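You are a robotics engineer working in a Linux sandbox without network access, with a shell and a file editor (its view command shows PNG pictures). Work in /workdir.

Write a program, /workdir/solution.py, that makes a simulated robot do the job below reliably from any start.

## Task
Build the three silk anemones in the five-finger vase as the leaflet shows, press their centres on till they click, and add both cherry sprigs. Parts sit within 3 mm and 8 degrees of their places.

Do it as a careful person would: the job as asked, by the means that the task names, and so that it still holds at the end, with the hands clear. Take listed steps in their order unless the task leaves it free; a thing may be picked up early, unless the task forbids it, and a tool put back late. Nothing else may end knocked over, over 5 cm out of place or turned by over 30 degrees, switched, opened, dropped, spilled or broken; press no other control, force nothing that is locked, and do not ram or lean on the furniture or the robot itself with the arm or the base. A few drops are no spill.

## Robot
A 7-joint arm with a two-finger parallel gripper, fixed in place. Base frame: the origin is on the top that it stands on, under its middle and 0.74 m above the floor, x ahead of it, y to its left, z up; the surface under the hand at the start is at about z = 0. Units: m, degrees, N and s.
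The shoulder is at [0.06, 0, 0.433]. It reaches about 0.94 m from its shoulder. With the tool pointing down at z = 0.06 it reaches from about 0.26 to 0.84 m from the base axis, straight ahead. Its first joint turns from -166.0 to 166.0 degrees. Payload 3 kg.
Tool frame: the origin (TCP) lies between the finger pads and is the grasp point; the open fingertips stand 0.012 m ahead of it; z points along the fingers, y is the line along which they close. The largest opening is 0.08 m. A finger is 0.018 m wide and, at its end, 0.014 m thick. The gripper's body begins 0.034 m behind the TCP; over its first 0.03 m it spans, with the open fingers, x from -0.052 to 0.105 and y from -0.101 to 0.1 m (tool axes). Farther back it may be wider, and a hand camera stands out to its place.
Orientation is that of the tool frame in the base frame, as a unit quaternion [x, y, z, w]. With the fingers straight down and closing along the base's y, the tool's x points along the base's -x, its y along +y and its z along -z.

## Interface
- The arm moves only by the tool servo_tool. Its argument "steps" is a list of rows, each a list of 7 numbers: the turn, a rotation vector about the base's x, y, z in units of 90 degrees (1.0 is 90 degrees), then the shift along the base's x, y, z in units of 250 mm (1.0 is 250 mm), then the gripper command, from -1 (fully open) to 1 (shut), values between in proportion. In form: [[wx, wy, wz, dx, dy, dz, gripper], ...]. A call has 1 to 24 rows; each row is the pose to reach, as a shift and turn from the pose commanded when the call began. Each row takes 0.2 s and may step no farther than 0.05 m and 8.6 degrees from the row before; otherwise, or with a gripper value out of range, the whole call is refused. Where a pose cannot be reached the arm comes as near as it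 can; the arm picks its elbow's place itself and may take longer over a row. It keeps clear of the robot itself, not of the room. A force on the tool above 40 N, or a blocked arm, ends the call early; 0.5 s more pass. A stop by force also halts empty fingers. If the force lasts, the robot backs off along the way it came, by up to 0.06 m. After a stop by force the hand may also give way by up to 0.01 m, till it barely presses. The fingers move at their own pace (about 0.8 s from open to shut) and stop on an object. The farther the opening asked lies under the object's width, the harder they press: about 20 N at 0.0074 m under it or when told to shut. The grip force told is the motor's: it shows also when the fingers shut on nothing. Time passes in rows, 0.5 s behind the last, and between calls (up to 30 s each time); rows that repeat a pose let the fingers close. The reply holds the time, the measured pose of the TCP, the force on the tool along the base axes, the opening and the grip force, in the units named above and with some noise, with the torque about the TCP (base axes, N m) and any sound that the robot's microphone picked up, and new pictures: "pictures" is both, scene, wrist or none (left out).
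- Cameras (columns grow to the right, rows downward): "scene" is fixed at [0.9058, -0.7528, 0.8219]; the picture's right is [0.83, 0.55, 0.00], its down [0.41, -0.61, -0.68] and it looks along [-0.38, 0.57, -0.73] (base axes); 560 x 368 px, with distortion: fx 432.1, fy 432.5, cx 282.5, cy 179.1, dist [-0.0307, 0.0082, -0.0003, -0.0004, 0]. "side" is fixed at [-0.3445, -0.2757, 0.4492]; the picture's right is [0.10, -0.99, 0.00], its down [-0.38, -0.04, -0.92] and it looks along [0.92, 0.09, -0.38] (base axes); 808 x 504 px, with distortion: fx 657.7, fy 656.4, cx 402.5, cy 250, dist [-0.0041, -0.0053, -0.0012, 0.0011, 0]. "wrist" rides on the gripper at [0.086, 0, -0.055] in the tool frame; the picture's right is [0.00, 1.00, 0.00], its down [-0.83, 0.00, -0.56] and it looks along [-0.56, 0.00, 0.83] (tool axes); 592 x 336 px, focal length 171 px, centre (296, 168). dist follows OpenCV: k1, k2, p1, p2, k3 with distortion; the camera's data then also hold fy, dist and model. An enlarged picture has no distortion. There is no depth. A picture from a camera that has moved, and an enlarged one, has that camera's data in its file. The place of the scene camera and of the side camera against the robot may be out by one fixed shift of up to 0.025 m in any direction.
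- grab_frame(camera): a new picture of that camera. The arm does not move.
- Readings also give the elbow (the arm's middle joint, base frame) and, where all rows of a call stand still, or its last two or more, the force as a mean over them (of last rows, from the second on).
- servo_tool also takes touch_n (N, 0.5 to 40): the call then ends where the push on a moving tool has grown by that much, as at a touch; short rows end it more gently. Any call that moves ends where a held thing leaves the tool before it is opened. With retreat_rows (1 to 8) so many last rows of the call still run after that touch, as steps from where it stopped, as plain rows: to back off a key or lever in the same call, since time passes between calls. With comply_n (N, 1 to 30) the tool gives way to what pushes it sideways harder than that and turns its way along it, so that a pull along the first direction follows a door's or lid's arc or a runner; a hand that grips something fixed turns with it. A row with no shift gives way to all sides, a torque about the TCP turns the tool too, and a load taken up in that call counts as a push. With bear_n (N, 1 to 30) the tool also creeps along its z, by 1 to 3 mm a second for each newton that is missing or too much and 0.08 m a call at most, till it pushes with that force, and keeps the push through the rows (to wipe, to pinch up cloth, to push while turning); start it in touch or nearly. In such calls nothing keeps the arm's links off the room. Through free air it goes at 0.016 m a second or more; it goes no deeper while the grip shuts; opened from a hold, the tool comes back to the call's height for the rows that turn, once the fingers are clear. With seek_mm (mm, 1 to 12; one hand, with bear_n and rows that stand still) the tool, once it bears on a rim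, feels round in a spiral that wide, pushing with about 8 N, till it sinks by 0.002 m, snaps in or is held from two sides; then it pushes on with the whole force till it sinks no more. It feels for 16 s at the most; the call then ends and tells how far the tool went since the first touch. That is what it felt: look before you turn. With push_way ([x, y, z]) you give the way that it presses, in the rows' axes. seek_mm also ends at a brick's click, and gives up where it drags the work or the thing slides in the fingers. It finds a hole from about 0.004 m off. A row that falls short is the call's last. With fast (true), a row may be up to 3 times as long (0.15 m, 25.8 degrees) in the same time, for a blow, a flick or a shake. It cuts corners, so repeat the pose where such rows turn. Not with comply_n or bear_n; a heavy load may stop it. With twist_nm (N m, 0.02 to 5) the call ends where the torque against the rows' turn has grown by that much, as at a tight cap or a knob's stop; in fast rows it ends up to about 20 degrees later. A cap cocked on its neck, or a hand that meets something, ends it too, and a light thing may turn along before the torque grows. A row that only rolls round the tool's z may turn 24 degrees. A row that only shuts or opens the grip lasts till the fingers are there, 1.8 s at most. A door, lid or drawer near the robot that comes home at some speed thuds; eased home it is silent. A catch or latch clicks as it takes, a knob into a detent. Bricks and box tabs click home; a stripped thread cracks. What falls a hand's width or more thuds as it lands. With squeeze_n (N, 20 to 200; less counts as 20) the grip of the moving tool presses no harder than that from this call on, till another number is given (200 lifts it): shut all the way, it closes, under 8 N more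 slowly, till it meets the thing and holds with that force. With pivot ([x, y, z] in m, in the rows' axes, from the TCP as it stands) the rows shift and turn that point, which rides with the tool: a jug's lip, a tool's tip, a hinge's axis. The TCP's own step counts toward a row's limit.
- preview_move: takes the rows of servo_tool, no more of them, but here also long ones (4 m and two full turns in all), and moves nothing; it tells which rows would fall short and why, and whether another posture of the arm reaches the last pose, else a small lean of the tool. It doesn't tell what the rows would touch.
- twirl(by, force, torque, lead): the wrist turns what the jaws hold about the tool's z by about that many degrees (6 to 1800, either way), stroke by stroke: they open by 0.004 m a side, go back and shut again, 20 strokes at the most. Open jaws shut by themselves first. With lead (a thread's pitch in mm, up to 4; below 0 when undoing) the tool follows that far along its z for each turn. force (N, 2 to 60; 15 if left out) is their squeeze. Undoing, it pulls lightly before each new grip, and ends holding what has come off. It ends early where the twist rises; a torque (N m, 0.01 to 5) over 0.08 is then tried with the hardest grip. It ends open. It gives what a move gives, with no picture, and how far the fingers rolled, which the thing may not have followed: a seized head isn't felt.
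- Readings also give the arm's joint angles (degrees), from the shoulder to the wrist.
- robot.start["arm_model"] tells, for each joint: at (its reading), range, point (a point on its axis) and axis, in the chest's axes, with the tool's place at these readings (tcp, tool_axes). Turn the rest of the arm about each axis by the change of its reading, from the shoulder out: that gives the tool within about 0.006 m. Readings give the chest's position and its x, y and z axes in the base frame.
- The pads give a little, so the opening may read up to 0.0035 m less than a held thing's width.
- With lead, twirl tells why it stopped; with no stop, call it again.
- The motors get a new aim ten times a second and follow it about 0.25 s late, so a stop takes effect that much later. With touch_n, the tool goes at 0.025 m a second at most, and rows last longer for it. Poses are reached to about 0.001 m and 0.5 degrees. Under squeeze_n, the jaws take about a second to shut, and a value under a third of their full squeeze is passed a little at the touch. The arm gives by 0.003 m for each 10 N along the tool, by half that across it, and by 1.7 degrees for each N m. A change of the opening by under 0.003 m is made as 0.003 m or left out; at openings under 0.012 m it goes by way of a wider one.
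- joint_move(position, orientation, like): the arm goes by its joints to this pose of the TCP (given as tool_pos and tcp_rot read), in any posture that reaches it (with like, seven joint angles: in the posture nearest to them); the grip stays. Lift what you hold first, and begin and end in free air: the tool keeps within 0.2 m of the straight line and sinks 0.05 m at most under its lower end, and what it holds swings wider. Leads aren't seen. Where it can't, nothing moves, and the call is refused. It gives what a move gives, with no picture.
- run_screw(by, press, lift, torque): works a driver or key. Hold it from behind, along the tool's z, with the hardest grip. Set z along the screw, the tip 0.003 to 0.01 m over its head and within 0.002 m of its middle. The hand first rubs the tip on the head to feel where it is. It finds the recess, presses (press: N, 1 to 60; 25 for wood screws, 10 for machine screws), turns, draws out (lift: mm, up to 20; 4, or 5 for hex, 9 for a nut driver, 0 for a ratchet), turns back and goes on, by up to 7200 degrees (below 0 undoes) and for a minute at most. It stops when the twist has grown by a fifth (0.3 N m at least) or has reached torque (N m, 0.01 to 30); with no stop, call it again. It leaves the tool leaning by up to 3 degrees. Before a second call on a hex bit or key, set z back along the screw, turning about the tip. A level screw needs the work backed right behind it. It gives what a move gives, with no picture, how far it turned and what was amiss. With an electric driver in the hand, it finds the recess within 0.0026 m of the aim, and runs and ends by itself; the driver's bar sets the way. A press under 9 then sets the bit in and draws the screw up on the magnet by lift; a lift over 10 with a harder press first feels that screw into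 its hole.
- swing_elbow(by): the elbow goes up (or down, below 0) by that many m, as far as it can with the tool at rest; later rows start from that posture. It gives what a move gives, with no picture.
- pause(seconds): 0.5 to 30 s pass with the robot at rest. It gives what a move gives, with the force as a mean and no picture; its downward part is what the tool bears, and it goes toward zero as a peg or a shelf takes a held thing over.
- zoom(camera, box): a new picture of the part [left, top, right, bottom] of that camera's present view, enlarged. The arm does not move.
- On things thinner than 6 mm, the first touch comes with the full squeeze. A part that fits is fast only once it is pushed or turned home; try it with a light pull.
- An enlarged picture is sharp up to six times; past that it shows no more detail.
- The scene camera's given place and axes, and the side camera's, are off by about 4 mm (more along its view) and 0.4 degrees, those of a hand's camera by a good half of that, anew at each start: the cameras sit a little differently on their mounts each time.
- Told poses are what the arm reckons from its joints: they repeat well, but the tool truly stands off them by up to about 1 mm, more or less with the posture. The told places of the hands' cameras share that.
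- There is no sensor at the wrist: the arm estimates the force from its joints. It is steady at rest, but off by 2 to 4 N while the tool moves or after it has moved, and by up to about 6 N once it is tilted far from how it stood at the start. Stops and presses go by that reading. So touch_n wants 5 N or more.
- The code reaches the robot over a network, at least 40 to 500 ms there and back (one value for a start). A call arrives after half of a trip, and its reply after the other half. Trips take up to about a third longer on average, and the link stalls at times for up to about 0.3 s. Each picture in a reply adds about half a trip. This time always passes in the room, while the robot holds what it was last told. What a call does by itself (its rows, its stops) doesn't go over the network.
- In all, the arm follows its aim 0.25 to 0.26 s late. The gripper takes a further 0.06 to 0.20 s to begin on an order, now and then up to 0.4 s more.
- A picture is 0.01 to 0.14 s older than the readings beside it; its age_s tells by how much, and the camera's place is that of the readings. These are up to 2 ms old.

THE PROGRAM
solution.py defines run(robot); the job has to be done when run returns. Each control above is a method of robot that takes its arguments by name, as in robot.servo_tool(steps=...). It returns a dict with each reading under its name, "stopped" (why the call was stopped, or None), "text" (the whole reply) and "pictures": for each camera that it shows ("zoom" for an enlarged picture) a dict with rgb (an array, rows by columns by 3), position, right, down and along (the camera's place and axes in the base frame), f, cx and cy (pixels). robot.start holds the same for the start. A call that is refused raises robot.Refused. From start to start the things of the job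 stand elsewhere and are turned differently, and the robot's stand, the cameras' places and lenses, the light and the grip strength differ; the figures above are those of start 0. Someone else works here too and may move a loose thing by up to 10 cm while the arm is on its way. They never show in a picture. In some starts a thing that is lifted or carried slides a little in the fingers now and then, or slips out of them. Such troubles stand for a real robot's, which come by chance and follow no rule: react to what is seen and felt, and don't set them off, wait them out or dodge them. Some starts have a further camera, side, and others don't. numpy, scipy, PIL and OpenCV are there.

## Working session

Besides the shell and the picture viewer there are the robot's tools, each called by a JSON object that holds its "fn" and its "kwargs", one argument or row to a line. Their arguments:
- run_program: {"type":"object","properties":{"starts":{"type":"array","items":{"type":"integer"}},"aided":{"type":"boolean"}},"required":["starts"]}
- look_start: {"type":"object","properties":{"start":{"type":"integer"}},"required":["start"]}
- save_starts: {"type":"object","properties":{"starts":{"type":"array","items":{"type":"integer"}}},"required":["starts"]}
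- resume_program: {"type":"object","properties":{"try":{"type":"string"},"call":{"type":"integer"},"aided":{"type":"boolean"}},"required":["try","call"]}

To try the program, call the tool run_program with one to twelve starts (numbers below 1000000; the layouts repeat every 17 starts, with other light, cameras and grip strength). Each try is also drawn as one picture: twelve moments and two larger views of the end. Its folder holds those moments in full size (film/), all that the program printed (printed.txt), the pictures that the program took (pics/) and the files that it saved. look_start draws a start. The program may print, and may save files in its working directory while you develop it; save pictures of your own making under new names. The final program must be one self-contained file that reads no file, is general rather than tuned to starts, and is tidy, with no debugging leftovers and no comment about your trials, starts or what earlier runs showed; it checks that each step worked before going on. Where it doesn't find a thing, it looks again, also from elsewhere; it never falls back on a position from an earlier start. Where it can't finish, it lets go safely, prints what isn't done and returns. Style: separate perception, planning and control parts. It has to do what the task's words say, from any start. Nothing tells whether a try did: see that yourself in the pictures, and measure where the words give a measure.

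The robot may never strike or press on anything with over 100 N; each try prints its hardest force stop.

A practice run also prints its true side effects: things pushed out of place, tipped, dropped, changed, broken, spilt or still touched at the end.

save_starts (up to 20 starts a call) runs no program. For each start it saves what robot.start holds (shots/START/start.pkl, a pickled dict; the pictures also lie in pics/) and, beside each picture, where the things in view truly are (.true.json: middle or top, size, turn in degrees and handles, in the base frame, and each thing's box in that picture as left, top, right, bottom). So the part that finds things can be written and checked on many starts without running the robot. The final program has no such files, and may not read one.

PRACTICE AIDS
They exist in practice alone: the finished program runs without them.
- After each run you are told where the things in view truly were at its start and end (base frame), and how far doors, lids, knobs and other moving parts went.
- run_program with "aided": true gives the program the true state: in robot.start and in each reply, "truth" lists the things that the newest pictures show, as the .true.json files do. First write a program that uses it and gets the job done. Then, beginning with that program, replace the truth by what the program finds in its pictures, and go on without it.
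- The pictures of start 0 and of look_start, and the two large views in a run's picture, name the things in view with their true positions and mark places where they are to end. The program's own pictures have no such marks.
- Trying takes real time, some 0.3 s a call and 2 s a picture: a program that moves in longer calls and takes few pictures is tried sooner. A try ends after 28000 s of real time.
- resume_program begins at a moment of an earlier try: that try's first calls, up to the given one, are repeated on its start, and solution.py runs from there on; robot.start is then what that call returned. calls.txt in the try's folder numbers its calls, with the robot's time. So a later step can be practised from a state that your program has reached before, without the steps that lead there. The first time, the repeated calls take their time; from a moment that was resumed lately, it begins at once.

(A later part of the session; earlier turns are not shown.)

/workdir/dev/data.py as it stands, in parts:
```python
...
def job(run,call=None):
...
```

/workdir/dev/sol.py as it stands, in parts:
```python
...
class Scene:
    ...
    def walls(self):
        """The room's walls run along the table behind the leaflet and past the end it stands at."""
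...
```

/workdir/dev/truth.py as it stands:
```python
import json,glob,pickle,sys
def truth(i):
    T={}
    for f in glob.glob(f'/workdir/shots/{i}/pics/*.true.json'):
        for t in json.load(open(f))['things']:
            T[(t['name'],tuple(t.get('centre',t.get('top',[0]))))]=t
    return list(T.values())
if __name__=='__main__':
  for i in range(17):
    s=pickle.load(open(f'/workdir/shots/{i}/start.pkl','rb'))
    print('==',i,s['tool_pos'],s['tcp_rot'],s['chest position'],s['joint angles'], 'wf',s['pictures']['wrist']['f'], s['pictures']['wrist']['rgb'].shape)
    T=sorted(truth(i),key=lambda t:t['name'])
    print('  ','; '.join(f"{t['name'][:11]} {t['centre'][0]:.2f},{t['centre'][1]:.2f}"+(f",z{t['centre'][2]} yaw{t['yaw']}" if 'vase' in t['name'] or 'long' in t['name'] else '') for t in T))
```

{"fn": "run_program", "kwargs": {
  "starts": [121,122,123,124,125,126,127,128,129,130,131,132],
  "aided": true
}}

```text
start 121: the program ran to its end; ended at 771 s after 663 calls; force stops 0; side effects: none; picture: runs/059_start121/film.png
truly, at the start (base frame, m): five-finger vase middle [0.394, -0.279, 0.04], turned -91.0 degrees; short flower stem middle [0.103, -0.203, 0.065], turned -3.0 degrees; calyx middle [0.229, -0.283, 0.005], turned 49.0 degrees; large petal ring middle [0.532, -0.12, 0.009], turned -122.0 degrees; small petal ring middle [0.597, -0.25, 0.008], turned 172.0 degrees; long flower stem middle [0.235, -0.21, 0.083], turned -3.0 degrees; calyx middle [0.13, -0.344, 0.005], turned -156.0 degrees; large petal ring middle [0.726, -0.169, 0.009], turned -130.0 degrees; small petal ring middle [0.732, -0.269, 0.008], turned -138.0 degrees; short flower stem middle [0.147, -0.205, 0.065], turned -3.0 degrees; calyx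 middle [0.185, -0.002, 0.005], turned 78.0 degrees; large petal ring middle [0.407, -0.093, 0.009], turned 93.0 degrees; small petal ring middle [0.515, -0.341, 0.008], turned 140.0 degrees; cherry blossom sprig middle [0.279, -0.212, 0.063], turned -3.0 degrees; cherry blossom sprig middle [0.191, -0.208, 0.063], turned -3.0 degrees; flower centre middle [0.49, -0.239, 0.01], turned -149.0 degrees
truly, at the end (base frame, m): five-finger vase middle [0.394, -0.279, 0.04], turned -91.0 degrees; short flower stem middle [0.395, -0.186, 0.106], turned 34.0 degrees; calyx middle [0.394, -0.279, 0.182], turned 49.0 degrees; large petal ring middle [0.392, -0.386, 0.156], turned -172.0 degrees; small petal ring middle [0.392, -0.387, 0.158], turned 143.0 degrees; long flower stem middle [0.394, -0.279, 0.126], turned -4.0 degrees; calyx middle [0.395, -0.175, 0.142], turned -179.0 degrees; large petal ring middle [0.394, -0.279, 0.196], turned -160.0 degrees; small petal ring middle [0.393, -0.279, 0.199], turned -129.0 degrees; short flower stem middle [0.392, -0.371, 0.106], turned -12.0 degrees; calyx middle [0.392, -0.382, 0.142], turned 0.0 degrees; large petal ring middle [0.395, -0.171, 0.155], turned -139.0 degrees; small petal ring middle [0.395, -0.17, 0.158], turned 90.0 degrees; cherry blossom sprig middle [0.393, -0.325, 0.105], turned -28.0 degrees; cherry blossom sprig middle [0.394, -0.233, 0.106], turned 119.0 degrees; flower centre middle [0.394, -0.279, 0.206], turned -157.0 degrees
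Done: three anemones and two sprigs stand in the vase.

start 122: the program ran to its end; ended at 925 s after 642 calls; force stops 0; side effects: none; picture: runs/059_start122/film.png
truly, at the start (base frame, m): five-finger vase middle [0.451, -0.011, 0.04], turned 95.0 degrees; short flower stem middle [0.177, -0.204, 0.065], turned 20.0 degrees; calyx middle [0.298, -0.323, 0.005], turned -109.0 degrees; large petal ring middle [0.776, -0.167, 0.009], turned -113.0 degrees; small petal ring middle [0.55, -0.08, 0.008], turned 34.0 degrees; long flower stem middle [0.301, -0.159, 0.083], turned 20.0 degrees; calyx middle [0.349, -0.073, 0.005], turned 171.0 degrees; large petal ring middle [0.551, -0.211, 0.009], turned -157.0 degrees; small petal ring middle [0.424, -0.167, 0.008], turned 7.0 degrees; short flower stem middle [0.218, -0.189, 0.065], turned 20.0 degrees; calyx middle [0.207, -0.267, 0.005], turned -12.0 degrees; large petal ring middle [0.387, -0.312, 0.009], turned -149.0 degrees; small petal ring middle [0.637, -0.308, 0.008], turned -49.0 degrees; cherry blossom sprig middle [0.342, -0.144, 0.063], turned 20.0 degrees; cherry blossom sprig middle [0.259, -0.174, 0.063], turned 20.0 degrees; flower centre middle [0.326, 0.001, 0.01], turned -124.0 degrees
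truly, at the end (base frame, m): five-finger vase middle [0.451, -0.011, 0.04], turned 95.0 degrees; short flower stem middle [0.442, 0.082, 0.106], turned 36.0 degrees; calyx middle [0.461, -0.114, 0.142], turned -99.0 degrees; large petal ring middle [0.461, -0.117, 0.156], turned -144.0 degrees; small petal ring middle [0.461, -0.118, 0.158], turned 0.0 degrees; long flower stem middle [0.451, -0.011, 0.126], turned 22.0 degrees; calyx middle [0.451, -0.01, 0.182], turned -178.0 degrees; large petal ring middle [0.451, -0.011, 0.196], turned -177.0 degrees; small petal ring middle [0.451, -0.01, 0.199], turned 68.0 degrees; short flower stem middle [0.46, -0.103, 0.106], turned 18.0 degrees; calyx middle [0.441, 0.093, 0.142], turned 80.0 degrees; large petal ring middle [0.441, 0.097, 0.155], turned -82.0 degrees; small petal ring middle [0.441, 0.098, 0.158], turned 20.0 degrees; cherry blossom sprig middle [0.456, -0.057, 0.105], turned 1.0 degrees; cherry blossom sprig middle [0.447, 0.036, 0.105], turned 126.0 degrees; flower centre middle [0.451, -0.011, 0.206], turned -144.0 degrees
Done: three anemones and two sprigs stand in the vase.

start 123: the program ran to its end; ended at 880 s after 739 calls; force stops 0; side effects: none; picture: runs/059_start123/film.png
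truly, at the start (base frame, m): five-finger vase middle [0.524, 0.069, 0.04], turned -89.0 degrees; short flower stem middle [0.234, 0.014, 0.065], turned 0.0 degrees; calyx middle [0.334, 0.136, 0.005], turned -132.0 degrees; large petal ring middle [0.53, -0.134, 0.009], turned 62.0 degrees; small petal ring middle [0.797, 0.07, 0.008], turned -19.0 degrees; long flower stem middle [0.366, 0.014, 0.083], turned 0.0 degrees; calyx middle [0.401, -0.047, 0.005], turned 44.0 degrees; large petal ring middle [0.741, -0.072, 0.009], turned -73.0 degrees; small petal ring middle [0.635, -0.186, 0.008], turned -16.0 degrees; short flower stem middle [0.278, 0.014, 0.065], turned 0.0 degrees; calyx middle [0.242, -0.127, 0.005], turned 87.0 degrees; large petal ring middle [0.884, -0.168, 0.009], turned -155.0 degrees; small petal ring middle [0.866, 0.02, 0.008], turned -88.0 degrees; cherry blossom sprig middle [0.41, 0.014, 0.063], turned 0.0 degrees; cherry blossom sprig middle [0.322, 0.014, 0.063], turned 0.0 degrees; flower centre middle [0.391, -0.098, 0.01], turned 17.0 degrees
truly, at the end (base frame, m): five-finger vase middle [0.523, 0.07, 0.04], turned -89.0 degrees; short flower stem middle [0.521, 0.162, 0.106], turned -36.0 degrees; large petal ring middle [0.526, -0.038, 0.155], turned 51.0 degrees; small petal ring middle [0.526, -0.039, 0.158], turned -62.0 degrees; long flower stem middle [0.523, 0.069, 0.126], turned -7.0 degrees; calyx middle [0.523, 0.069, 0.182], turned 112.0 degrees; large petal ring middle [0.523, 0.069, 0.196], turned -63.0 degrees; small petal ring middle [0.523, 0.07, 0.199], turned 25.0 degrees; short flower stem middle [0.525, -0.023, 0.106], turned 9.0 degrees; calyx middle [0.521, 0.173, 0.142], turned 119.0 degrees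; large petal ring middle [0.52, 0.177, 0.155], turned -94.0 degrees; small petal ring middle [0.52, 0.178, 0.158], turned 81.0 degrees; cherry blossom sprig middle [0.524, 0.023, 0.105], turned -58.0 degrees; cherry blossom sprig middle [0.522, 0.116, 0.105], turned 60.0 degrees; flower centre middle [0.526, -0.04, 0.165], turned 17.0 degrees; flower centre middle [0.52, 0.179, 0.165], turned 156.0 degrees
Done: three anemones and two sprigs stand in the vase.

start 124: the program ran to its end; ended at 863 s after 555 calls; force stops 0; side effects: none; picture: runs/059_start124/film.png
truly, at the start (base frame, m): five-finger vase middle [0.572, 0.391, 0.04], turned -49.0 degrees; short flower stem middle [0.181, 0.083, 0.065], turned 30.0 degrees; calyx middle [0.318, 0.044, 0.005], turned 102.0 degrees; large petal ring middle [0.689, 0.421, 0.009], turned -98.0 degrees; small petal ring middle [0.686, 0.247, 0.008], turned -158.0 degrees; long flower stem middle [0.296, 0.148, 0.083], turned 30.0 degrees; calyx middle [0.441, 0.047, 0.005], turned -94.0 degrees; large petal ring middle [0.579, 0.54, 0.009], turned -59.0 degrees; small petal ring middle [0.338, 0.278, 0.008], turned 43.0 degrees; short flower stem middle [0.22, 0.104, 0.065], turned 30.0 degrees; calyx middle [0.299, 0.334, 0.005], turned -136.0 degrees; large petal ring middle [0.61, 0.2, 0.009], turned 40.0 degrees; small petal ring middle [0.782, 0.344, 0.008], turned 53.0 degrees; cherry blossom sprig middle [0.335, 0.169, 0.063], turned 30.0 degrees; cherry blossom sprig middle [0.258, 0.126, 0.063], turned 30.0 degrees; flower centre middle [0.327, -0.091, 0.01], turned -104.0 degrees
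truly, at the end (base frame, m): five-finger vase middle [0.572, 0.391, 0.04], turned -49.0 degrees; short flower stem middle [0.511, 0.46, 0.106], turned 30.0 degrees; calyx middle [0.572, 0.391, 0.182], turned 148.0 degrees; large petal ring middle [0.764, 0.475, 0.009], turned -100.0 degrees; small petal ring middle [0.686, 0.247, 0.008], turned -158.0 degrees; long flower stem middle [0.572, 0.391, 0.126], turned 26.0 degrees; calyx middle [0.504, 0.468, 0.142], turned -23.0 degrees; large petal ring middle [0.572, 0.391, 0.196], turned -109.0 degrees; small petal ring middle [0.572, 0.391, 0.199], turned 22.0 degrees; short flower stem middle [0.633, 0.321, 0.106], turned 88.0 degrees; calyx middle [0.64, 0.313, 0.142], turned -178.0 degrees; large petal ring middle [0.501, 0.471, 0.156], turned 79.0 degrees; small petal ring middle [0.501, 0.472, 0.158], turned 134.0 degrees; cherry blossom sprig middle [0.603, 0.356, 0.105], turned 127.0 degrees; cherry blossom sprig middle [0.542, 0.426, 0.105], turned 101.0 degrees; flower centre middle [0.327, -0.091, 0.01], turned -104.0 degrees
Not done: the red large ring for tube 1: it is out of the hand's reach.
Not done: the red small ring for tube 1: the part under it is lacking.
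Not done: the centre for tube 1: the part under it is lacking.

start 125: the program ran to its end; ended at 792 s after 661 calls; force stops 0; side effects: none; picture: runs/059_start125/film.png
truly, at the start (base frame, m): five-finger vase middle [0.36, -0.308, 0.04], turned -93.0 degrees; short flower stem middle [-0.067, -0.206, 0.065], turned 7.0 degrees; calyx middle [0.306, -0.057, 0.005], turned -26.0 degrees; large petal ring middle [0.62, -0.384, 0.009], turned 157.0 degrees; small petal ring middle [0.702, -0.188, 0.008], turned 69.0 degrees; long flower stem middle [0.064, -0.189, 0.083], turned 7.0 degrees; calyx middle [-0.16, -0.267, 0.005], turned -148.0 degrees; large petal ring middle [0.557, -0.27, 0.009], turned -47.0 degrees; small petal ring middle [0.202, -0.333, 0.008], turned -43.0 degrees; short flower stem middle [-0.023, -0.2, 0.065], turned 7.0 degrees; calyx middle [0.129, -0.357, 0.005], turned 97.0 degrees; large petal ring middle [0.196, -0.216, 0.009], turned -28.0 degrees; small petal ring middle [0.759, -0.309, 0.008], turned -6.0 degrees; cherry blossom sprig middle [0.108, -0.183, 0.063], turned 7.0 degrees; cherry blossom sprig middle [0.021, -0.194, 0.063], turned 7.0 degrees; flower centre middle [0.186, -0.085, 0.01], turned 162.0 degrees
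truly, at the end (base frame, m): five-finger vase middle [0.36, -0.308, 0.04], turned -93.0 degrees; short flower stem middle [0.355, -0.401, 0.106], turned 81.0 degrees; calyx middle [0.361, -0.308, 0.182], turned -64.0 degrees; large petal ring middle [0.354, -0.416, 0.155], turned 120.0 degrees; small petal ring middle [0.354, -0.417, 0.158], turned 21.0 degrees; long flower stem middle [0.36, -0.308, 0.126], turned 39.0 degrees; calyx middle [0.366, -0.204, 0.142], turned -108.0 degrees; large petal ring middle [0.36, -0.309, 0.196], turned -87.0 degrees; small petal ring middle [0.361, -0.308, 0.199], turned -17.0 degrees; short flower stem middle [0.365, -0.216, 0.106], turned 118.0 degrees; calyx middle [0.354, -0.412, 0.142], turned 119.0 degrees; large petal ring middle [0.366, -0.2, 0.155], turned -68.0 degrees; small petal ring middle [0.366, -0.2, 0.158], turned 92.0 degrees; cherry blossom sprig middle [0.362, -0.262, 0.105], turned 147.0 degrees; cherry blossom sprig middle [0.358, -0.355, 0.105], turned 56.0 degrees; flower centre middle [0.36, -0.308, 0.206], turned 123.0 degrees
Done: three anemones and two sprigs stand in the vase.

start 126: the program ran to its end; ended at 1085 s after 790 calls; force stops 0; side effects: none; picture: runs/059_start126/film.png
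truly, at the start (base frame, m): five-finger vase middle [0.379, -0.204, 0.04], turned 11.0 degrees; short flower stem middle [0.028, -0.207, 0.065], turned 5.0 degrees; calyx middle [0.217, -0.377, 0.005], turned 62.0 degrees; large petal ring middle [0.55, -0.301, 0.009], turned 158.0 degrees; small petal ring middle [0.43, -0.317, 0.008], turned -92.0 degrees; long flower stem middle [0.159, -0.195, 0.083], turned 5.0 degrees; calyx middle [0.532, -0.215, 0.005], turned 90.0 degrees; large petal ring middle [0.819, -0.333, 0.009], turned 98.0 degrees; small petal ring middle [0.709, -0.339, 0.008], turned -122.0 degrees; short flower stem middle [0.071, -0.203, 0.065], turned 5.0 degrees; calyx middle [0.228, -0.303, 0.005], turned -101.0 degrees; large petal ring middle [0.456, -0.09, 0.009], turned -132.0 degrees; small petal ring middle [0.673, -0.132, 0.008], turned 64.0 degrees; cherry blossom sprig middle [0.203, -0.191, 0.063], turned 5.0 degrees; cherry blossom sprig middle [0.115, -0.199, 0.063], turned 5.0 degrees; flower centre middle [0.234, -0.064, 0.01], turned 138.0 degrees
truly, at the end (base frame, m): five-finger vase middle [0.379, -0.204, 0.04], turned 11.0 degrees; short flower stem middle [0.288, -0.221, 0.106], turned 116.0 degrees; calyx middle [0.481, -0.185, 0.142], turned 91.0 degrees; large petal ring middle [0.274, -0.225, 0.156], turned 156.0 degrees; small petal ring middle [0.273, -0.224, 0.158], turned -55.0 degrees; long flower stem middle [0.379, -0.204, 0.126], turned 25.0 degrees; calyx middle [0.277, -0.223, 0.142], turned 69.0 degrees; large petal ring middle [0.378, -0.204, 0.196], turned -72.0 degrees; small petal ring middle [0.379, -0.204, 0.199], turned -132.0 degrees; short flower stem middle [0.47, -0.187, 0.106],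 turned 118.0 degrees; calyx middle [0.379, -0.204, 0.182], turned -122.0 degrees; large petal ring middle [0.484, -0.184, 0.156], turned -130.0 degrees; small petal ring middle [0.485, -0.183, 0.158], turned 61.0 degrees; cherry blossom sprig middle [0.425, -0.196, 0.105], turned -169.0 degrees; cherry blossom sprig middle [0.333, -0.213, 0.105], turned -48.0 degrees; flower centre middle [0.379, -0.204, 0.206], turned 119.0 degrees
Done: three anemones and two sprigs stand in the vase.

start 127: the program ran to its end; ended at 792 s after 669 calls; force stops 0; side effects: none; picture: runs/059_start127/film.png
truly, at the start (base frame, m): five-finger vase middle [0.46, -0.08, 0.04], turned 13.0 degrees; short flower stem middle [0.186, 0.076, 0.065], turned -10.0 degrees; calyx middle [0.308, -0.212, 0.005], turned -22.0 degrees; large petal ring middle [0.696, -0.239, 0.009], turned -39.0 degrees; small petal ring middle [0.648, -0.141, 0.008], turned -94.0 degrees; long flower stem middle [0.316, 0.053, 0.083], turned -10.0 degrees; calyx middle [0.102, -0.146, 0.005], turned -22.0 degrees; large petal ring middle [0.644, -0.022, 0.009], turned 116.0 degrees; small petal ring middle [0.59, -0.227, 0.008], turned -52.0 degrees; short flower stem middle [0.23, 0.068, 0.065], turned -10.0 degrees; calyx middle [0.185, -0.189, 0.005], turned 167.0 degrees; large petal ring middle [0.456, -0.24, 0.009], turned 122.0 degrees; small petal ring middle [0.794, -0.255, 0.008], turned -44.0 degrees; cherry blossom sprig middle [0.359, 0.045, 0.063], turned -10.0 degrees; cherry blossom sprig middle [0.273, 0.061, 0.063], turned -10.0 degrees; flower centre middle [0.375, -0.174, 0.01], turned -166.0 degrees
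truly, at the end (base frame, m): five-finger vase middle [0.46, -0.08, 0.04], turned 13.0 degrees; short flower stem middle [0.55, -0.059, 0.106], turned -60.0 degrees; calyx middle [0.561, -0.056, 0.142], turned 15.0 degrees; large petal ring middle [0.355, -0.106, 0.155], turned -78.0 degrees; small petal ring middle [0.354, -0.106, 0.158], turned -123.0 degrees; long flower stem middle [0.46, -0.081, 0.126], turned -20.0 degrees; calyx middle [0.359, -0.105, 0.142], turned 41.0 degrees; large petal ring middle [0.46, -0.081, 0.196], turned 48.0 degrees; small petal ring middle [0.46, -0.08, 0.199], turned -1.0 degrees; short flower stem middle [0.37, -0.102, 0.106], turned -48.0 degrees; calyx middle [0.46, -0.08, 0.182], turned -112.0 degrees; large petal ring middle [0.564, -0.055, 0.156], turned 111.0 degrees; small petal ring middle [0.566, -0.055, 0.158], turned -17.0 degrees; cherry blossom sprig middle [0.415, -0.091, 0.105], turned -164.0 degrees; cherry blossom sprig middle [0.505, -0.07, 0.106], turned -33.0 degrees; flower centre middle [0.567, -0.055, 0.165], turned -116.0 degrees
Done: three anemones and two sprigs stand in the vase.

start 128: the program ran to its end; ended at 774 s after 648 calls; force stops 0; side effects: pressed on wallx- with the arm or base; picture: runs/059_start128/film.png
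truly, at the start (base frame, m): five-finger vase middle [0.439, -0.241, 0.04], turned -9.0 degrees; short flower stem middle [0.092, -0.161, 0.065], turned -1.0 degrees; calyx middle [0.285, -0.36, 0.005], turned 35.0 degrees; large petal ring middle [0.672, -0.285, 0.009], turned 131.0 degrees; small petal ring middle [0.796, -0.104, 0.008], turned 151.0 degrees; long flower stem middle [0.224, -0.163, 0.083], turned -1.0 degrees; calyx middle [0.284, -0.303, 0.005], turned 5.0 degrees; large petal ring middle [0.79, -0.262, 0.009], turned -111.0 degrees; small petal ring middle [0.576, -0.402, 0.008], turned -72.0 degrees; short flower stem middle [0.136, -0.161, 0.065], turned -1.0 degrees; calyx middle [0.339, -0.116, 0.005], turned 26.0 degrees; large petal ring middle [0.393, -0.367, 0.009], turned -87.0 degrees; small petal ring middle [0.423, -0.075, 0.008], turned -43.0 degrees; cherry blossom sprig middle [0.268, -0.164, 0.063], turned -1.0 degrees; cherry blossom sprig middle [0.18, -0.162, 0.063], turned -1.0 degrees; flower centre middle [0.233, -0.03, 0.01], turned -40.0 degrees
truly, at the end (base frame, m): five-finger vase middle [0.439, -0.241, 0.04], turned -9.0 degrees; short flower stem middle [0.53, -0.256, 0.106], turned 73.0 degrees; calyx middle [0.336, -0.224, 0.142], turned 99.0 degrees; large petal ring middle [0.545, -0.258, 0.156], turned 100.0 degrees; small petal ring middle [0.546, -0.258, 0.158], turned 150.0 degrees; long flower stem middle [0.439, -0.241, 0.126], turned -2.0 degrees; calyx middle [0.541, -0.257, 0.142], turned 23.0 degrees; large petal ring middle [0.439, -0.241, 0.196], turned -150.0 degrees; small petal ring middle [0.439, -0.241, 0.199], turned -61.0 degrees; short flower stem middle [0.347, -0.226, 0.106],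 turned -9.0 degrees; calyx middle [0.439, -0.24, 0.182], turned 36.0 degrees; large petal ring middle [0.332, -0.223, 0.155], turned -39.0 degrees; small petal ring middle [0.331, -0.224, 0.158], turned -61.0 degrees; cherry blossom sprig middle [0.393, -0.234, 0.105], turned -39.0 degrees; cherry blossom sprig middle [0.484, -0.249, 0.105], turned 21.0 degrees; flower centre middle [0.439, -0.241, 0.206], turned -100.0 degrees
Done: three anemones and two sprigs stand in the vase.

start 129: the program ran to its end; ended at 819 s after 677 calls; force stops 0; side effects: none; picture: runs/059_start129/film.png
truly, at the start (base frame, m): five-finger vase middle [0.484, -0.325, 0.04], turned -4.0 degrees; short flower stem middle [0.076, -0.246, 0.065], turned 12.0 degrees; calyx middle [0.338, -0.371, 0.005], turned -2.0 degrees; large petal ring middle [0.658, -0.273, 0.009], turned -142.0 degrees; small petal ring middle [0.677, -0.129, 0.008], turned -82.0 degrees; long flower stem middle [0.205, -0.219, 0.083], turned 12.0 degrees; calyx middle [0.036, -0.309, 0.005], turned 66.0 degrees; large petal ring middle [0.782, -0.306, 0.009], turned 91.0 degrees; small petal ring middle [0.872, -0.162, 0.008], turned 174.0 degrees; short flower stem middle [0.119, -0.237, 0.065], turned 12.0 degrees; calyx middle [0.239, -0.344, 0.005], turned 27.0 degrees; large petal ring middle [0.539, -0.142, 0.009], turned 56.0 degrees; small petal ring middle [0.695, -0.375, 0.008], turned 29.0 degrees; cherry blossom sprig middle [0.248, -0.21, 0.063], turned 12.0 degrees; cherry blossom sprig middle [0.162, -0.228, 0.063], turned 12.0 degrees; flower centre middle [0.444, -0.248, 0.01], turned -46.0 degrees
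truly, at the end (base frame, m): five-finger vase middle [0.484, -0.325, 0.04], turned -4.0 degrees; short flower stem middle [0.577, -0.332, 0.106], turned 74.0 degrees; calyx middle [0.484, -0.325, 0.182], turned 57.0 degrees; large petal ring middle [0.592, -0.333, 0.156], turned 168.0 degrees; small petal ring middle [0.592, -0.333, 0.158], turned -82.0 degrees; long flower stem middle [0.484, -0.325, 0.126], turned 15.0 degrees; calyx middle [0.381, -0.318, 0.142], turned 110.0 degrees; large petal ring middle [0.484, -0.325, 0.196], turned 70.0 degrees; small petal ring middle [0.484, -0.325, 0.199], turned -77.0 degrees; short flower stem middle [0.392, -0.319, 0.106], turned 101.0 degrees; calyx middle [0.588, -0.332, 0.142], turned 58.0 degrees; large petal ring middle [0.377, -0.317, 0.156], turned 51.0 degrees; small petal ring middle [0.377, -0.317, 0.158], turned 16.0 degrees; cherry blossom sprig middle [0.531, -0.328, 0.105], turned 26.0 degrees; cherry blossom sprig middle [0.438, -0.322, 0.105], turned -94.0 degrees; flower centre middle [0.484, -0.325, 0.206], turned -25.0 degrees
Done: three anemones and two sprigs stand in the vase.

start 130: the program ran to its end; ended at 1314 s after 849 calls; force stops 0; side effects: none; picture: runs/059_start130/film.png
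truly, at the start (base frame, m): five-finger vase middle [0.374, -0.292, 0.04], turned 168.0 degrees; short flower stem middle [0.153, -0.191, 0.065], turned 0.0 degrees; calyx middle [0.095, -0.279, 0.005], turned -75.0 degrees; large petal ring middle [0.753, -0.262, 0.009], turned 31.0 degrees; small petal ring middle [0.776, -0.405, 0.008], turned -158.0 degrees; long flower stem middle [0.285, -0.192, 0.083], turned 0.0 degrees; calyx middle [0.205, -0.257, 0.005], turned -62.0 degrees; large petal ring middle [0.641, -0.284, 0.009], turned 137.0 degrees; small petal ring middle [0.515, -0.404, 0.008], turned 149.0 degrees; short flower stem middle [0.197, -0.191, 0.065], turned 0.0 degrees; calyx middle [0.169, -0.386, 0.005], turned -54.0 degrees; large petal ring middle [0.521, -0.098, 0.009], turned 62.0 degrees; small petal ring middle [0.624, -0.191, 0.008], turned -138.0 degrees; cherry blossom sprig middle [0.329, -0.192, 0.063], turned 0.0 degrees; cherry blossom sprig middle [0.241, -0.192, 0.063], turned 0.0 degrees; flower centre middle [0.149, -0.269, 0.01], turned 140.0 degrees
truly, at the end (base frame, m): five-finger vase middle [0.374, -0.292, 0.04], turned 168.0 degrees; short flower stem middle [0.284, -0.273, 0.106], turned 1.0 degrees; calyx middle [0.273, -0.27, 0.142], turned -117.0 degrees; large petal ring middle [0.479, -0.315, 0.155], turned 18.0 degrees; small petal ring middle [0.48, -0.315, 0.158], turned -148.0 degrees; long flower stem middle [0.374, -0.292, 0.126], turned -2.0 degrees; calyx middle [0.374, -0.292, 0.182], turned 7.0 degrees; large petal ring middle [0.374, -0.292, 0.196], turned 127.0 degrees; small petal ring middle [0.375, -0.292, 0.199], turned 86.0 degrees; short flower stem middle [0.465, -0.312, 0.106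], turned -36.0 degrees; calyx middle [0.476, -0.314, 0.142], turned -36.0 degrees; large petal ring middle [0.269, -0.27, 0.156], turned 120.0 degrees; small petal ring middle [0.268, -0.27, 0.158], turned 137.0 degrees; cherry blossom sprig middle [0.419, -0.302, 0.105], turned 24.0 degrees; cherry blossom sprig middle [0.329, -0.283, 0.105], turned 48.0 degrees; flower centre middle [0.267, -0.269, 0.165], turned -139.0 degrees
Done: three anemones and two sprigs stand in the vase.

start 131: the program ran to its end; ended at 852 s after 729 calls; force stops 0; side effects: none; picture: runs/059_start131/film.png
truly, at the start (base frame, m): five-finger vase middle [0.394, -0.004, 0.04], turned -79.0 degrees; short flower stem middle [0.066, -0.169, 0.065], turned -6.0 degrees; calyx middle [0.233, -0.265, 0.005], turned 31.0 degrees; large petal ring middle [0.76, -0.308, 0.009], turned -168.0 degrees; small petal ring middle [0.532, -0.364, 0.008], turned -27.0 degrees; long flower stem middle [0.197, -0.183, 0.083], turned -6.0 degrees; calyx middle [0.3, -0.049, 0.005], turned 120.0 degrees; large petal ring middle [0.605, -0.223, 0.009], turned -90.0 degrees; small petal ring middle [0.859, -0.165, 0.008], turned 72.0 degrees; short flower stem middle [0.11, -0.174, 0.065], turned -6.0 degrees; calyx middle [0.428, -0.216, 0.005], turned 77.0 degrees; large petal ring middle [0.702, -0.197, 0.009], turned 120.0 degrees; small petal ring middle [0.607, -0.298, 0.008], turned -11.0 degrees; cherry blossom sprig middle [0.241, -0.187, 0.063], turned -6.0 degrees; cherry blossom sprig middle [0.153, -0.178, 0.063], turned -6.0 degrees; flower centre middle [0.343, -0.338, 0.01], turned -145.0 degrees
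truly, at the end (base frame, m): five-finger vase middle [0.394, -0.004, 0.04], turned -79.0 degrees; short flower stem middle [0.411, -0.095, 0.106], turned 51.0 degrees; calyx middle [0.413, -0.106, 0.142], turned 6.0 degrees; large petal ring middle [0.414, -0.109, 0.156], turned 164.0 degrees; small petal ring middle [0.414, -0.11, 0.159], turned -26.0 degrees; long flower stem middle [0.394, -0.004, 0.126], turned 35.0 degrees; calyx middle [0.393, -0.004, 0.182], turned 163.0 degrees; large petal ring middle [0.394, -0.005, 0.196], turned -100.0 degrees; small petal ring middle [0.394, -0.004, 0.199], turned -79.0 degrees; short flower stem middle [0.376, 0.087, 0.106], turned 11.0 degrees; calyx middle [0.374, 0.099, 0.142], turned 96.0 degrees; large petal ring middle [0.373, 0.102, 0.155], turned -161.0 degrees; small petal ring middle [0.373, 0.103, 0.158], turned 65.0 degrees; cherry blossom sprig middle [0.402, -0.049, 0.105], turned 12.0 degrees; cherry blossom sprig middle [0.385, 0.041, 0.105], turned 127.0 degrees; flower centre middle [0.373, 0.105, 0.165], turned -21.0 degrees
Done: three anemones and two sprigs stand in the vase.

start 132: the program ran to its end; ended at 1044 s after 686 calls; force stops 0; side effects: none; picture: runs/059_start132/film.png
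truly, at the start (base frame, m): five-finger vase middle [0.36, -0.176, 0.04], turned 97.0 degrees; short flower stem middle [0.042, -0.283, 0.065], turned 14.0 degrees; calyx middle [0.362, -0.374, 0.005], turned -121.0 degrees; large petal ring middle [0.667, -0.127, 0.009], turned 27.0 degrees; small petal ring middle [0.502, -0.379, 0.008], turned 118.0 degrees; long flower stem middle [0.17, -0.252, 0.083], turned 14.0 degrees; calyx middle [0.174, -0.364, 0.005], turned 1.0 degrees; large petal ring middle [0.663, -0.351, 0.009], turned 67.0 degrees; small petal ring middle [0.863, -0.17, 0.008], turned -2.0 degrees; short flower stem middle [0.084, -0.273, 0.065], turned 14.0 degrees; calyx middle [0.11, -0.426, 0.005], turned -16.0 degrees; large petal ring middle [0.554, -0.275, 0.009], turned 66.0 degrees; small petal ring middle [0.77, -0.321, 0.008], turned -69.0 degrees; cherry blossom sprig middle [0.213, -0.241, 0.063], turned 14.0 degrees; cherry blossom sprig middle [0.127, -0.262, 0.063], turned 14.0 degrees; flower centre middle [0.192, -0.076, 0.01], turned 106.0 degrees
truly, at the end (base frame, m): five-finger vase middle [0.36, -0.176, 0.04], turned 97.0 degrees; short flower stem middle [0.371, -0.268, 0.106], turned 141.0 degrees; calyx middle [0.348, -0.073, 0.142], turned -111.0 degrees; large petal ring middle [0.373, -0.283, 0.156], turned -13.0 degrees; small petal ring middle [0.373, -0.283, 0.158], turned 100.0 degrees; long flower stem middle [0.36, -0.176, 0.126], turned 34.0 degrees; calyx middle [0.36, -0.176, 0.182], turned 91.0 degrees; large petal ring middle [0.36, -0.176, 0.196], turned 77.0 degrees; small petal ring middle [0.36, -0.176, 0.199], turned 167.0 degrees; short flower stem middle [0.349, -0.084, 0.106], turned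 116.0 degrees; calyx middle [0.372, -0.279, 0.142], turned 24.0 degrees; large petal ring middle [0.347, -0.07, 0.156], turned 87.0 degrees; small petal ring middle [0.347, -0.069, 0.158], turned 119.0 degrees; cherry blossom sprig middle [0.365, -0.222, 0.106], turned 17.0 degrees; cherry blossom sprig middle [0.355, -0.13, 0.105], turned 7.0 degrees; flower centre middle [0.347, -0.067, 0.165], turned 95.0 degrees
Done: three anemones and two sprigs stand in the vase.
```

```bash
cd /workdir; python3 dev/rep.py 59 | grep -v '^  low' | sed 's/\[[0-9]*\] slid [^;]*;//g' | grep -v '^  [0-9] [a-z ]*: *$' | cut -c1-330
```

```text
059_start121  
  : [38] set_down calyx; [54] find green calyx [ 0.63 -0.08 0.01]; [62] FALLEN calyx (array([625.16, -76.59, 5. ]), array([0., 0., 1.])) 0.92;
  3 sprig pink: [658] DEPTH sprig 3 14.4 19.6;
059_start122  
  0 small ring red: [340] pick Missing the red small ring isn't where it should be; [340] find red small ring [ 0.55 -0.08 0.01]; [349] FALLEN small ring (array([ 642.92, -100.43, 8. ]), array([0., 0., 1.])) 0.97;
059_start123  
  0 small ring red: [357] ~ heard: thud | stopped: the held thing left the tool F [ 0.7 -0.9 -0.4]; [358] check_hold Missing the red small ring isn't where it should be; [358] find red small ring [ 0.65 -0.01 0.18]; [369] FALLEN small ring (array([630.67, 84.85, 8. ]), array([0., 0., 1.])) 0.96;
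  4 small ring blue:  [430] bring Trouble no way to put the blue small ring in place; [430] set_down blue small ring; [445] find blue small ring [0.68 0.03 0.01]; [453] FALLEN small ring (array([683.23, 27.78, 8. ]), array([0., 0., 1.])) 0.97;
  0 centre dark: [531] pick Missing the centre isn't where it should be; [531] find dark centre [ 0.39 -0.1 0.01]; [540] FALLEN centre (array([ 401.26, -192.51, 10.15]), array([0., 0., 1.])) 0.61;
  3 sprig pink: [734] DEPTH sprig 3 15.9 19.6;
059_start124  
  : [29] pick Missing the red large ring isn't where it should be; [29] find red large ring [0.69 0.42 0.01]; [37] FALLEN large ring (array([764.44, 476.05, 9. ]), array([0., 0., 1.])) 0.93;
  0 large ring red: [268] shift Lost it is out of the hand's reach; [268] GAVE UP it is out of the hand's reach;
059_start125  
  3 sprig pink:  [654] sees_home false; [655] release Missing the sprig isn't where it should be;
059_start126  
  3 sprig pink: [635] still_holds false; [636] insert false; [663] still_holds false; [664] insert false; [664] place VaseMoved the vase isn't where it was; [664] look_again !!; [756] still_holds false; [757] insert false;
059_start127  
  : [38] set_down calyx; [57] find green calyx [0.53 0.06 0.01]; [65] FALLEN calyx (array([534.47, 58.58, 5. ]), array([0., 0., 1.])) 0.92;
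059_start128  
  0 large ring red: [235] pick Missing the red large ring isn't where it should be; [235] find red large ring [ 0.67 -0.28 0.01]; [243] FALLEN large ring (array([ 670.38, -363.32, 9. ]), array([0., 0., 1.])) 0.94;
  3 sprig pink: [610] ~ the upper arm leant on something, up to 167 N | hardest press of base, trunk or arm so f; [611] ~ the upper arm leant on something, up to 19 N | hardest press of base, trunk or arm so fa; [612] ~ the upper arm leant on something, up to 354 N | hardest press of base, trunk or arm so f; [612] pick Missing t
059_start129  
  3 sprig pink: [632] ~ stopped in row 5: the held thing left the tool F [-0.1 -1.5 -2.4]; [633] check_hold Missing the sprig isn't where it should be; [633] find pink sprig [ 0.16 -0.23 0.05]; 
059_start130  
  4 large ring blue: [286] DEPTH blue large ring 4 0.1 15.9; [287] insert false; [290] measure_entry false; [293] measure_entry false; [293] place VaseMoved the vase isn't where it was; [293] look_again !!; [362] locate_vase false;
  4 small ring blue:  [472] bring Trouble no way to put the blue small ring in place; [472] set_down blue small ring; [491] find blue small ring [ 0.53 -0.18 0.01]; [501] FALLEN small ring (array([ 545.01, -192. , 8. ]), array([0., 0., 1.])) 0.96;
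  2 small ring white:  [562] bring Trouble no way to put the white small ring in place; [562] set_down white small ring; [578] find white small ring [ 0.54 -0.18 0.01]; [589] FALLEN small ring (array([ 510.41, -188.25, 8. ]), array([0., 0., 1.])) 0.76;  [610] bring Trouble no way to put the white small ring in place; [610] set_d
  3 sprig pink: [849] ~ out of reach, approached as far as the arm can: row 1 (row 1: the arm would meet the rob;
059_start131  
  0 short stem green: [88] DEPTH short stem 0 -0.3 28.3; [89] insert false; 
  2 small ring white: [458] bring Trouble no way to put the white small ring in place; [458] set_down white small ring; [472] find white small ring [ 0.57 -0.18 0.01]; [480] FALLEN small ring (array([ 569.41, -180.26, 8. ]), array([0., 0., 1.])) 0.76;
  0 centre dark: [543] posture off [-103. 1. 80. 153. 20. 37. 80.] [ 70. -1. -70. -0. 1. 0. -1.];
  2 centre dark: [609] ~ heard: thud | stopped: the held thing left the tool F [ 0.7 -2.1 0.2]; [610] check_hold Missing the centre isn't where it should be; [610] find dark centre [ 0.19 -0.28 0.12]; [618] FALLEN centre (array([ 173.95, -277.67, 10.15]), array([0., 0., 1.])) 0.73;
059_start132  
  : [36] set_down centre; [50] find dark centre [ 0.5 -0.17 0.01]; [58] FALLEN centre (array([ 499.73, -171.25, 10.15]), array([0., 0., 1.])) 0.68;
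```

View /workdir/runs/059_start128/film.png

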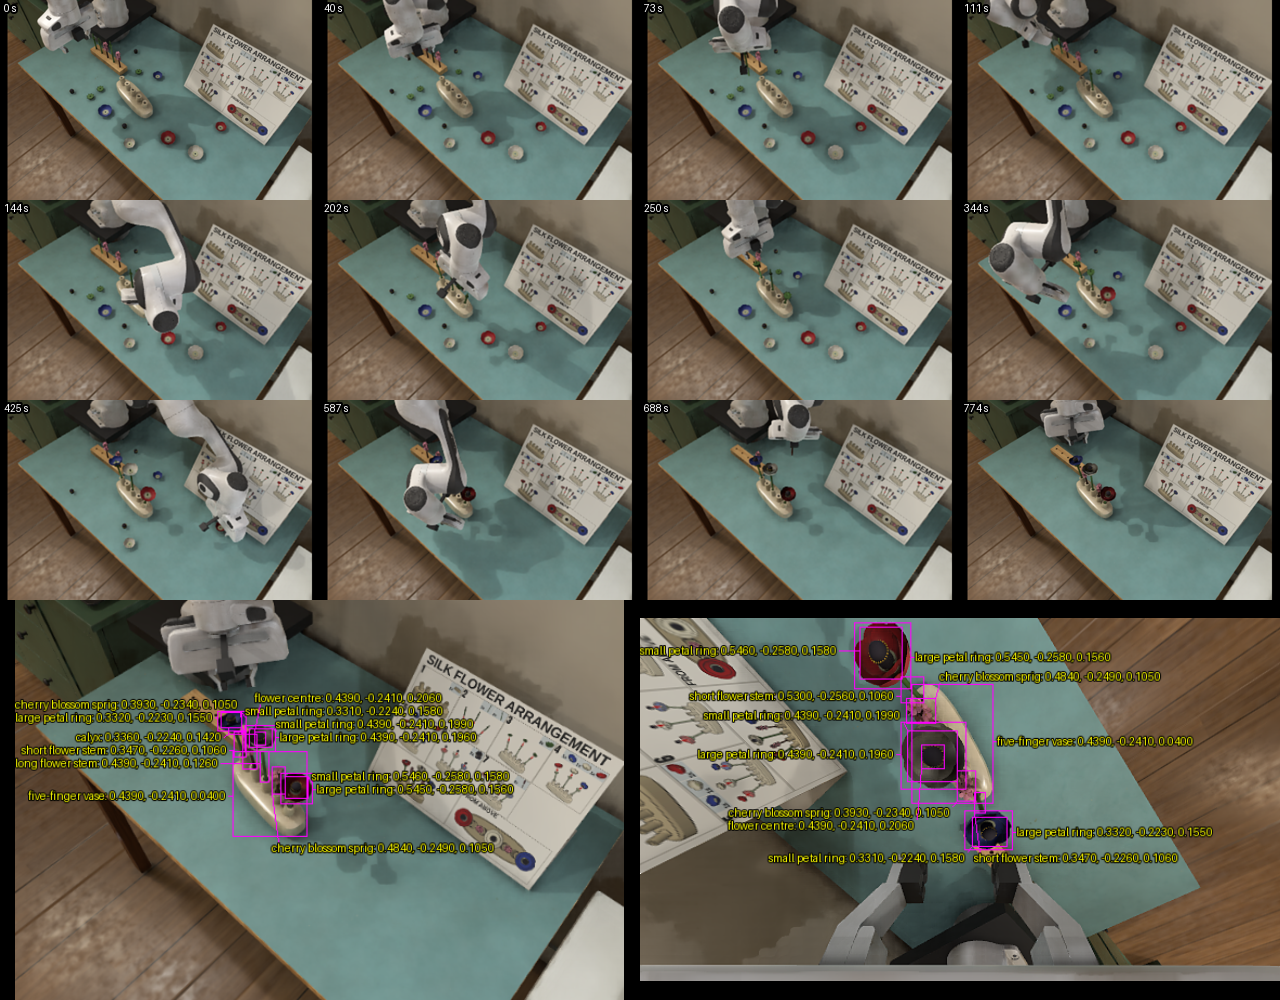

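```bash
cd /workdir/runs; sl(){ awk -v a=$2 -v b=$3 -F'[][]' '$2>=a && $2<=b' 059_start$1/log.txt | grep -v 'fit_fallen\|fit_at' | cut -c1-300; }; sl 128 590 630; sed -n 598,620p 059_start128/calls.txt | tr '\n' ';'; echo; grep -l 'leant' */log.txt; cd ../dev; python3 - <<'E'
from data import *
j=job('059_start128'); s=j.scene
print(s.table, s.leaflet, s.walls())
E
```

```text
[594]   fit fit_part<fit_held_rod [126] sup 0.90 vis 0.75 [ 0.06  0.24 -0.1 ] [ 0.15 -0.4   0.  ]
[594] measure_held -> 1.0 w 17.8 held [-57.67   0.11  98.08] [ 0.5  -0.   -0.86]
[595]   fit fit_mouth<measure_entry [127] sup 0.73 vis 1.00 [-0.12  0.19  0.01] [0. 0. 0.]
[599] SHOWN 1.0 0.0
[600] DEPTH sprig 1 11.5 12.3
[601] SHOWN 1.0 0.0
[604] do_step 3 sprig pink cpu 93
[604] pick sprig [ 269.41 -162.44    6.  ] pitch -10 cost 3.24 q [  17.    8.  -27.  172.   76.   -6. -176.]
[610]    ~ the upper arm leant on something, up to 167 N | hardest press of base, trunk or arm so far: 165 N | stopped in row 1: the arm was blocked (upper arm on something outside); the commanded pose is now the measured one F [ 0.2  0.4 -1.9]
[611]    ~ the upper arm leant on something, up to 19 N | hardest press of base, trunk or arm so far: 165 N | stopped in row 2: the arm was blocked; the commanded pose is now the measured one F [0.3 0.7 0.6]
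[612]    ~ the upper arm leant on something, up to 354 N | hardest press of base, trunk or arm so far: 348 N | stopped in row 6: the arm was blocked (upper arm on something outside); the commanded pose is now the measured one F [0.7 2.2 0.9]
[612] !! pick Missing the sprig isn't where it should be
[612] find !! pink sprig [ 0.27 -0.16  0.06]
[613]    ~ hardest press of base, trunk or arm so far: 348 N F [-0.9  2.3  0.8]
[614]    ~ hardest press of base, trunk or arm so far: 348 N F [2.6 0.1 0.6]
[615] find -> True
[615] pick sprig [ 269.41 -162.44    6.  ] pitch -10 cost 4.22 q [-18.   3.  -3. 168. 102.   4.  56.]
[616]    ~ hardest press of base, trunk or arm so far: 348 N F [2.7 0.5 0.7]
[617]    ~ hardest press of base, trunk or arm so far: 348 N F [0.5 0.5 1.6]
[618]    ~ hardest press of base, trunk or arm so far: 348 N F [ 0.6  2.  -0.9]
[619]    ~ hardest press of base, trunk or arm so far: 348 N F [ 0.   1.7 -1. ]
[621]    ~ hardest press of base, trunk or arm so far: 348 N F [0.7 1.4 0.2]
[622]    ~ hardest press of base, trunk or arm so far: 348 N F [-0.4  0.8  1.1]
[624]    ~ hardest press of base, trunk or arm so far: 348 N F [0.6 0.5 1.1]
[625]    ~ hardest press of base, trunk or arm so far: 348 N F [0.8 0.5 0.7]
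[626]    ~ hardest press of base, trunk or arm so far: 348 N F [1.2 1.3 0.2]
[626] pick -> w 17.9 held [-19.45  -0.06 110.59] [ 0.17 -0.   -0.99]
[627]    ~ hardest press of base, trunk or arm so far: 348 N F [1.6 0.5 1.1]
[628]    ~ hardest press of base, trunk or arm so far: 348 N F [-0.6  2.2  0.1]
[629]    ~ hardest press of base, trunk or arm so far: 348 N F [ 1.4  1.  -1.6]
[630]    ~ hardest press of base, trunk or arm so far: 348 N F [ 1.9 -0.6  0.6]
598 699.0 s servo_tool;599 699.0 s zoom;600 700.6 s servo_tool;601 700.6 s zoom;602 702.6 s servo_tool;603 704.2 s servo_tool;604 704.2 s zoom;605 706.6 s servo_tool;606 710.9 s joint_move;607 712.6 s joint_move;608 714.2 s joint_move;609 714.3 s zoom;610 717.9 s servo_tool;611 719.2 s servo_tool;612 722.4 s servo_tool;613 725.3 s joint_move;614 727.9 s joint_move;615 728.0 s zoom;616 730.6 s servo_tool;617 734.7 s joint_move;618 737.9 s joint_move;619 739.2 s joint_move;620 739.3 s zoom;
023_start21/log.txt
041_start21/log.txt
059_start128/log.txt
Table(middle=array([ 0.45317299, -0.12636666,  0.        ]), yaw=np.float64(-0.013502054540441219)) Leaflet(middle=array([ 0.75919728, -0.04611714,  0.        ]), yaw=np.float64(6.235487850412664)) [(array([0.45789857, 0.22360143, 0.        ]), array([-0.01350164, -0.99990885, -0.        ])), (array([ 1.12311192, -0.13541277,  0.        ]), array([-0.99990885,  0.01350164, -0.        ]))]
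```

```bash
cd /workdir; grep -B6 -m1 'leant' runs/023_start21/log.txt | cut -c1-220; grep -B6 -m1 'leant' runs/041_start21/log.txt | cut -c1-220; cat > solution.py <<'E'
import numpy as np
np.set_printoptions(precision=3,suppress=True,linewidth=200)
def run(robot):
    s=robot.start
    print(s['joint angles'], s['elbow'], s['tool_pos'], s['tcp_rot'])
    print(s.get('arm_model',{}).get('range'))
    r=robot.preview_move(steps=[[0,0,0,0,0,-0.018/0.25,0.1]]); print({k:v for k,v in r.items() if k!='truth'})
    for k in range(3):
        r=robot.servo_tool(steps=[[0,0,0,0,0,-0.003/0.25,0.1]]); print(r['clock'],r['joint angles'], r['elbow'], r['tool_pos'], r['stopped'])
E
```

```text
[132] pick -> w 25.0 held [ 2.09  0.25 15.53] [-0.18 -0.   -0.98]
[137]   fit fit_part<fit_held [38] sup 0.83 vis 0.81 [ 0.95 -0.08  0.03] [-0.41  0.02  0.  ]
[137] measure_held -> w 25.0 held [ 3.04  0.29 15.56] [-0.18 -0.01 -0.98] q [ 20.  15.   2. 138. -16.  26. -36.]
[138]   fit fit_pin<measure_entry [39] sup 0.02 vis 0.80 [-0.99  0.24  0.  ] [-0.05 -0.18  0.  ]
[138] !! insert VaseMoved the vase isn't where it was
[148]    posture off [ 34.   4.  29. 117.  -6.  67. -24.] [  1. -13. -12.  11.  -3.   7. -10.]
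[149]    ~ the wrist leant on something, up to 184 N | hardest press of base, trunk or arm so far: 127 N | stopped: the force on the tool passed its limit at 40 N (the readings are from after the stop); the commanded pos
[211] -10 0.008 30/43.9:4 65/44.1:6
[279] -10 0.0095 70/43.0:9 !
[339] -20 0.005
[414] -20 0.0065 70/43.3:4 35/43.9:4 30/43.0:4
[484] -20 0.008 10/44.7:8 50/44.7:7
[549] -20 0.0095 0/44.1:8
[550]    ~ the forearm leant on something, up to 6 N F [-0.3  0.  -1.3]
```

{"fn": "resume_program", "kwargs": {
  "try": "059_start128",
  "call": 608
}}

```text
start 128: the program ran to its end; ended at 717 s after 4 calls; force stops 0; side effects: none; picture: runs/060_start128/film.png
truly, at the start (base frame, m): five-finger vase middle [0.439, -0.241, 0.04], turned -9.0 degrees; short flower stem middle [0.092, -0.161, 0.065], turned -1.0 degrees; calyx middle [0.285, -0.36, 0.005], turned 35.0 degrees; large petal ring middle [0.672, -0.285, 0.009], turned 131.0 degrees; small petal ring middle [0.796, -0.104, 0.008], turned 151.0 degrees; long flower stem middle [0.224, -0.163, 0.083], turned -1.0 degrees; calyx middle [0.284, -0.303, 0.005], turned 5.0 degrees; large petal ring middle [0.79, -0.262, 0.009], turned -111.0 degrees; small petal ring middle [0.576, -0.402, 0.008], turned -72.0 degrees; short flower stem middle [0.136, -0.161, 0.065], turned -1.0 degrees; calyx middle [0.339, -0.116, 0.005], turned 26.0 degrees; large petal ring middle [0.393, -0.367, 0.009], turned -87.0 degrees; small petal ring middle [0.423, -0.075, 0.008], turned -43.0 degrees; cherry blossom sprig middle [0.268, -0.164, 0.063], turned -1.0 degrees; cherry blossom sprig middle [0.18, -0.162, 0.063], turned -1.0 degrees; flower centre middle [0.233, -0.03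, 0.01], turned -40.0 degrees
truly, at the end (base frame, m): five-finger vase middle [0.439, -0.241, 0.04], turned -9.0 degrees; short flower stem middle [0.53, -0.256, 0.106], turned 73.0 degrees; calyx middle [0.336, -0.224, 0.142], turned 99.0 degrees; large petal ring middle [0.545, -0.258, 0.156], turned 100.0 degrees; small petal ring middle [0.546, -0.258, 0.158], turned 150.0 degrees; long flower stem middle [0.439, -0.241, 0.126], turned -2.0 degrees; calyx middle [0.541, -0.257, 0.142], turned 23.0 degrees; large petal ring middle [0.439, -0.241, 0.196], turned -150.0 degrees; small petal ring middle [0.439, -0.241, 0.199], turned -61.0 degrees; short flower stem middle [0.347, -0.226, 0.106], turned -9.0 degrees; calyx middle [0.439, -0.24, 0.182], turned 36.0 degrees; large petal ring middle [0.332, -0.223, 0.155], turned -39.0 degrees; small petal ring middle [0.331, -0.224, 0.158], turned -61.0 degrees; cherry blossom sprig middle [0.268, -0.164, 0.063], turned -1.0 degrees; cherry blossom sprig middle [0.484, -0.249, 0.105], turned 21.0 degrees; flower centre middle [0.439, -0.241, 0.206], turned -100.0 degrees
[17.6, 7.9, -27.8, 172.9, 73.6, -6.4, -173.7] [0.182, -0.002, 0.736] [0.2699, -0.1621, 0.1641] [0.706, -0.703, 0.062, 0.061]
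[[-164.0, 164.0], [-99.0, 99.0], [-164.0, 164.0], [6.0, 174.0], [-164.0, 164.0], [-33.0, 179.0], [-209.0, 119.0]]
{'stopped': None, 'text': 'every row is in reach', 'every row is in reach': '', 'pictures': {}}
715.0 [0.9, 8.6, -11.2, 171.5, 78.1, -8.4, -178.4] [0.1871, -0.0139, 0.7329] [0.2698, -0.1623, 0.1612] None
715.8 [-21.0, 9.5, 9.3, 171.7, 75.0, -11.8, -176.8] [0.1882, -0.0349, 0.731] [0.269, -0.1625, 0.1573] None
716.5 [-25.5, 10.1, 12.9, 172.7, 69.0, -12.8, -171.7] [0.1891, -0.041, 0.7299] [0.269, -0.1626, 0.1543] None
```

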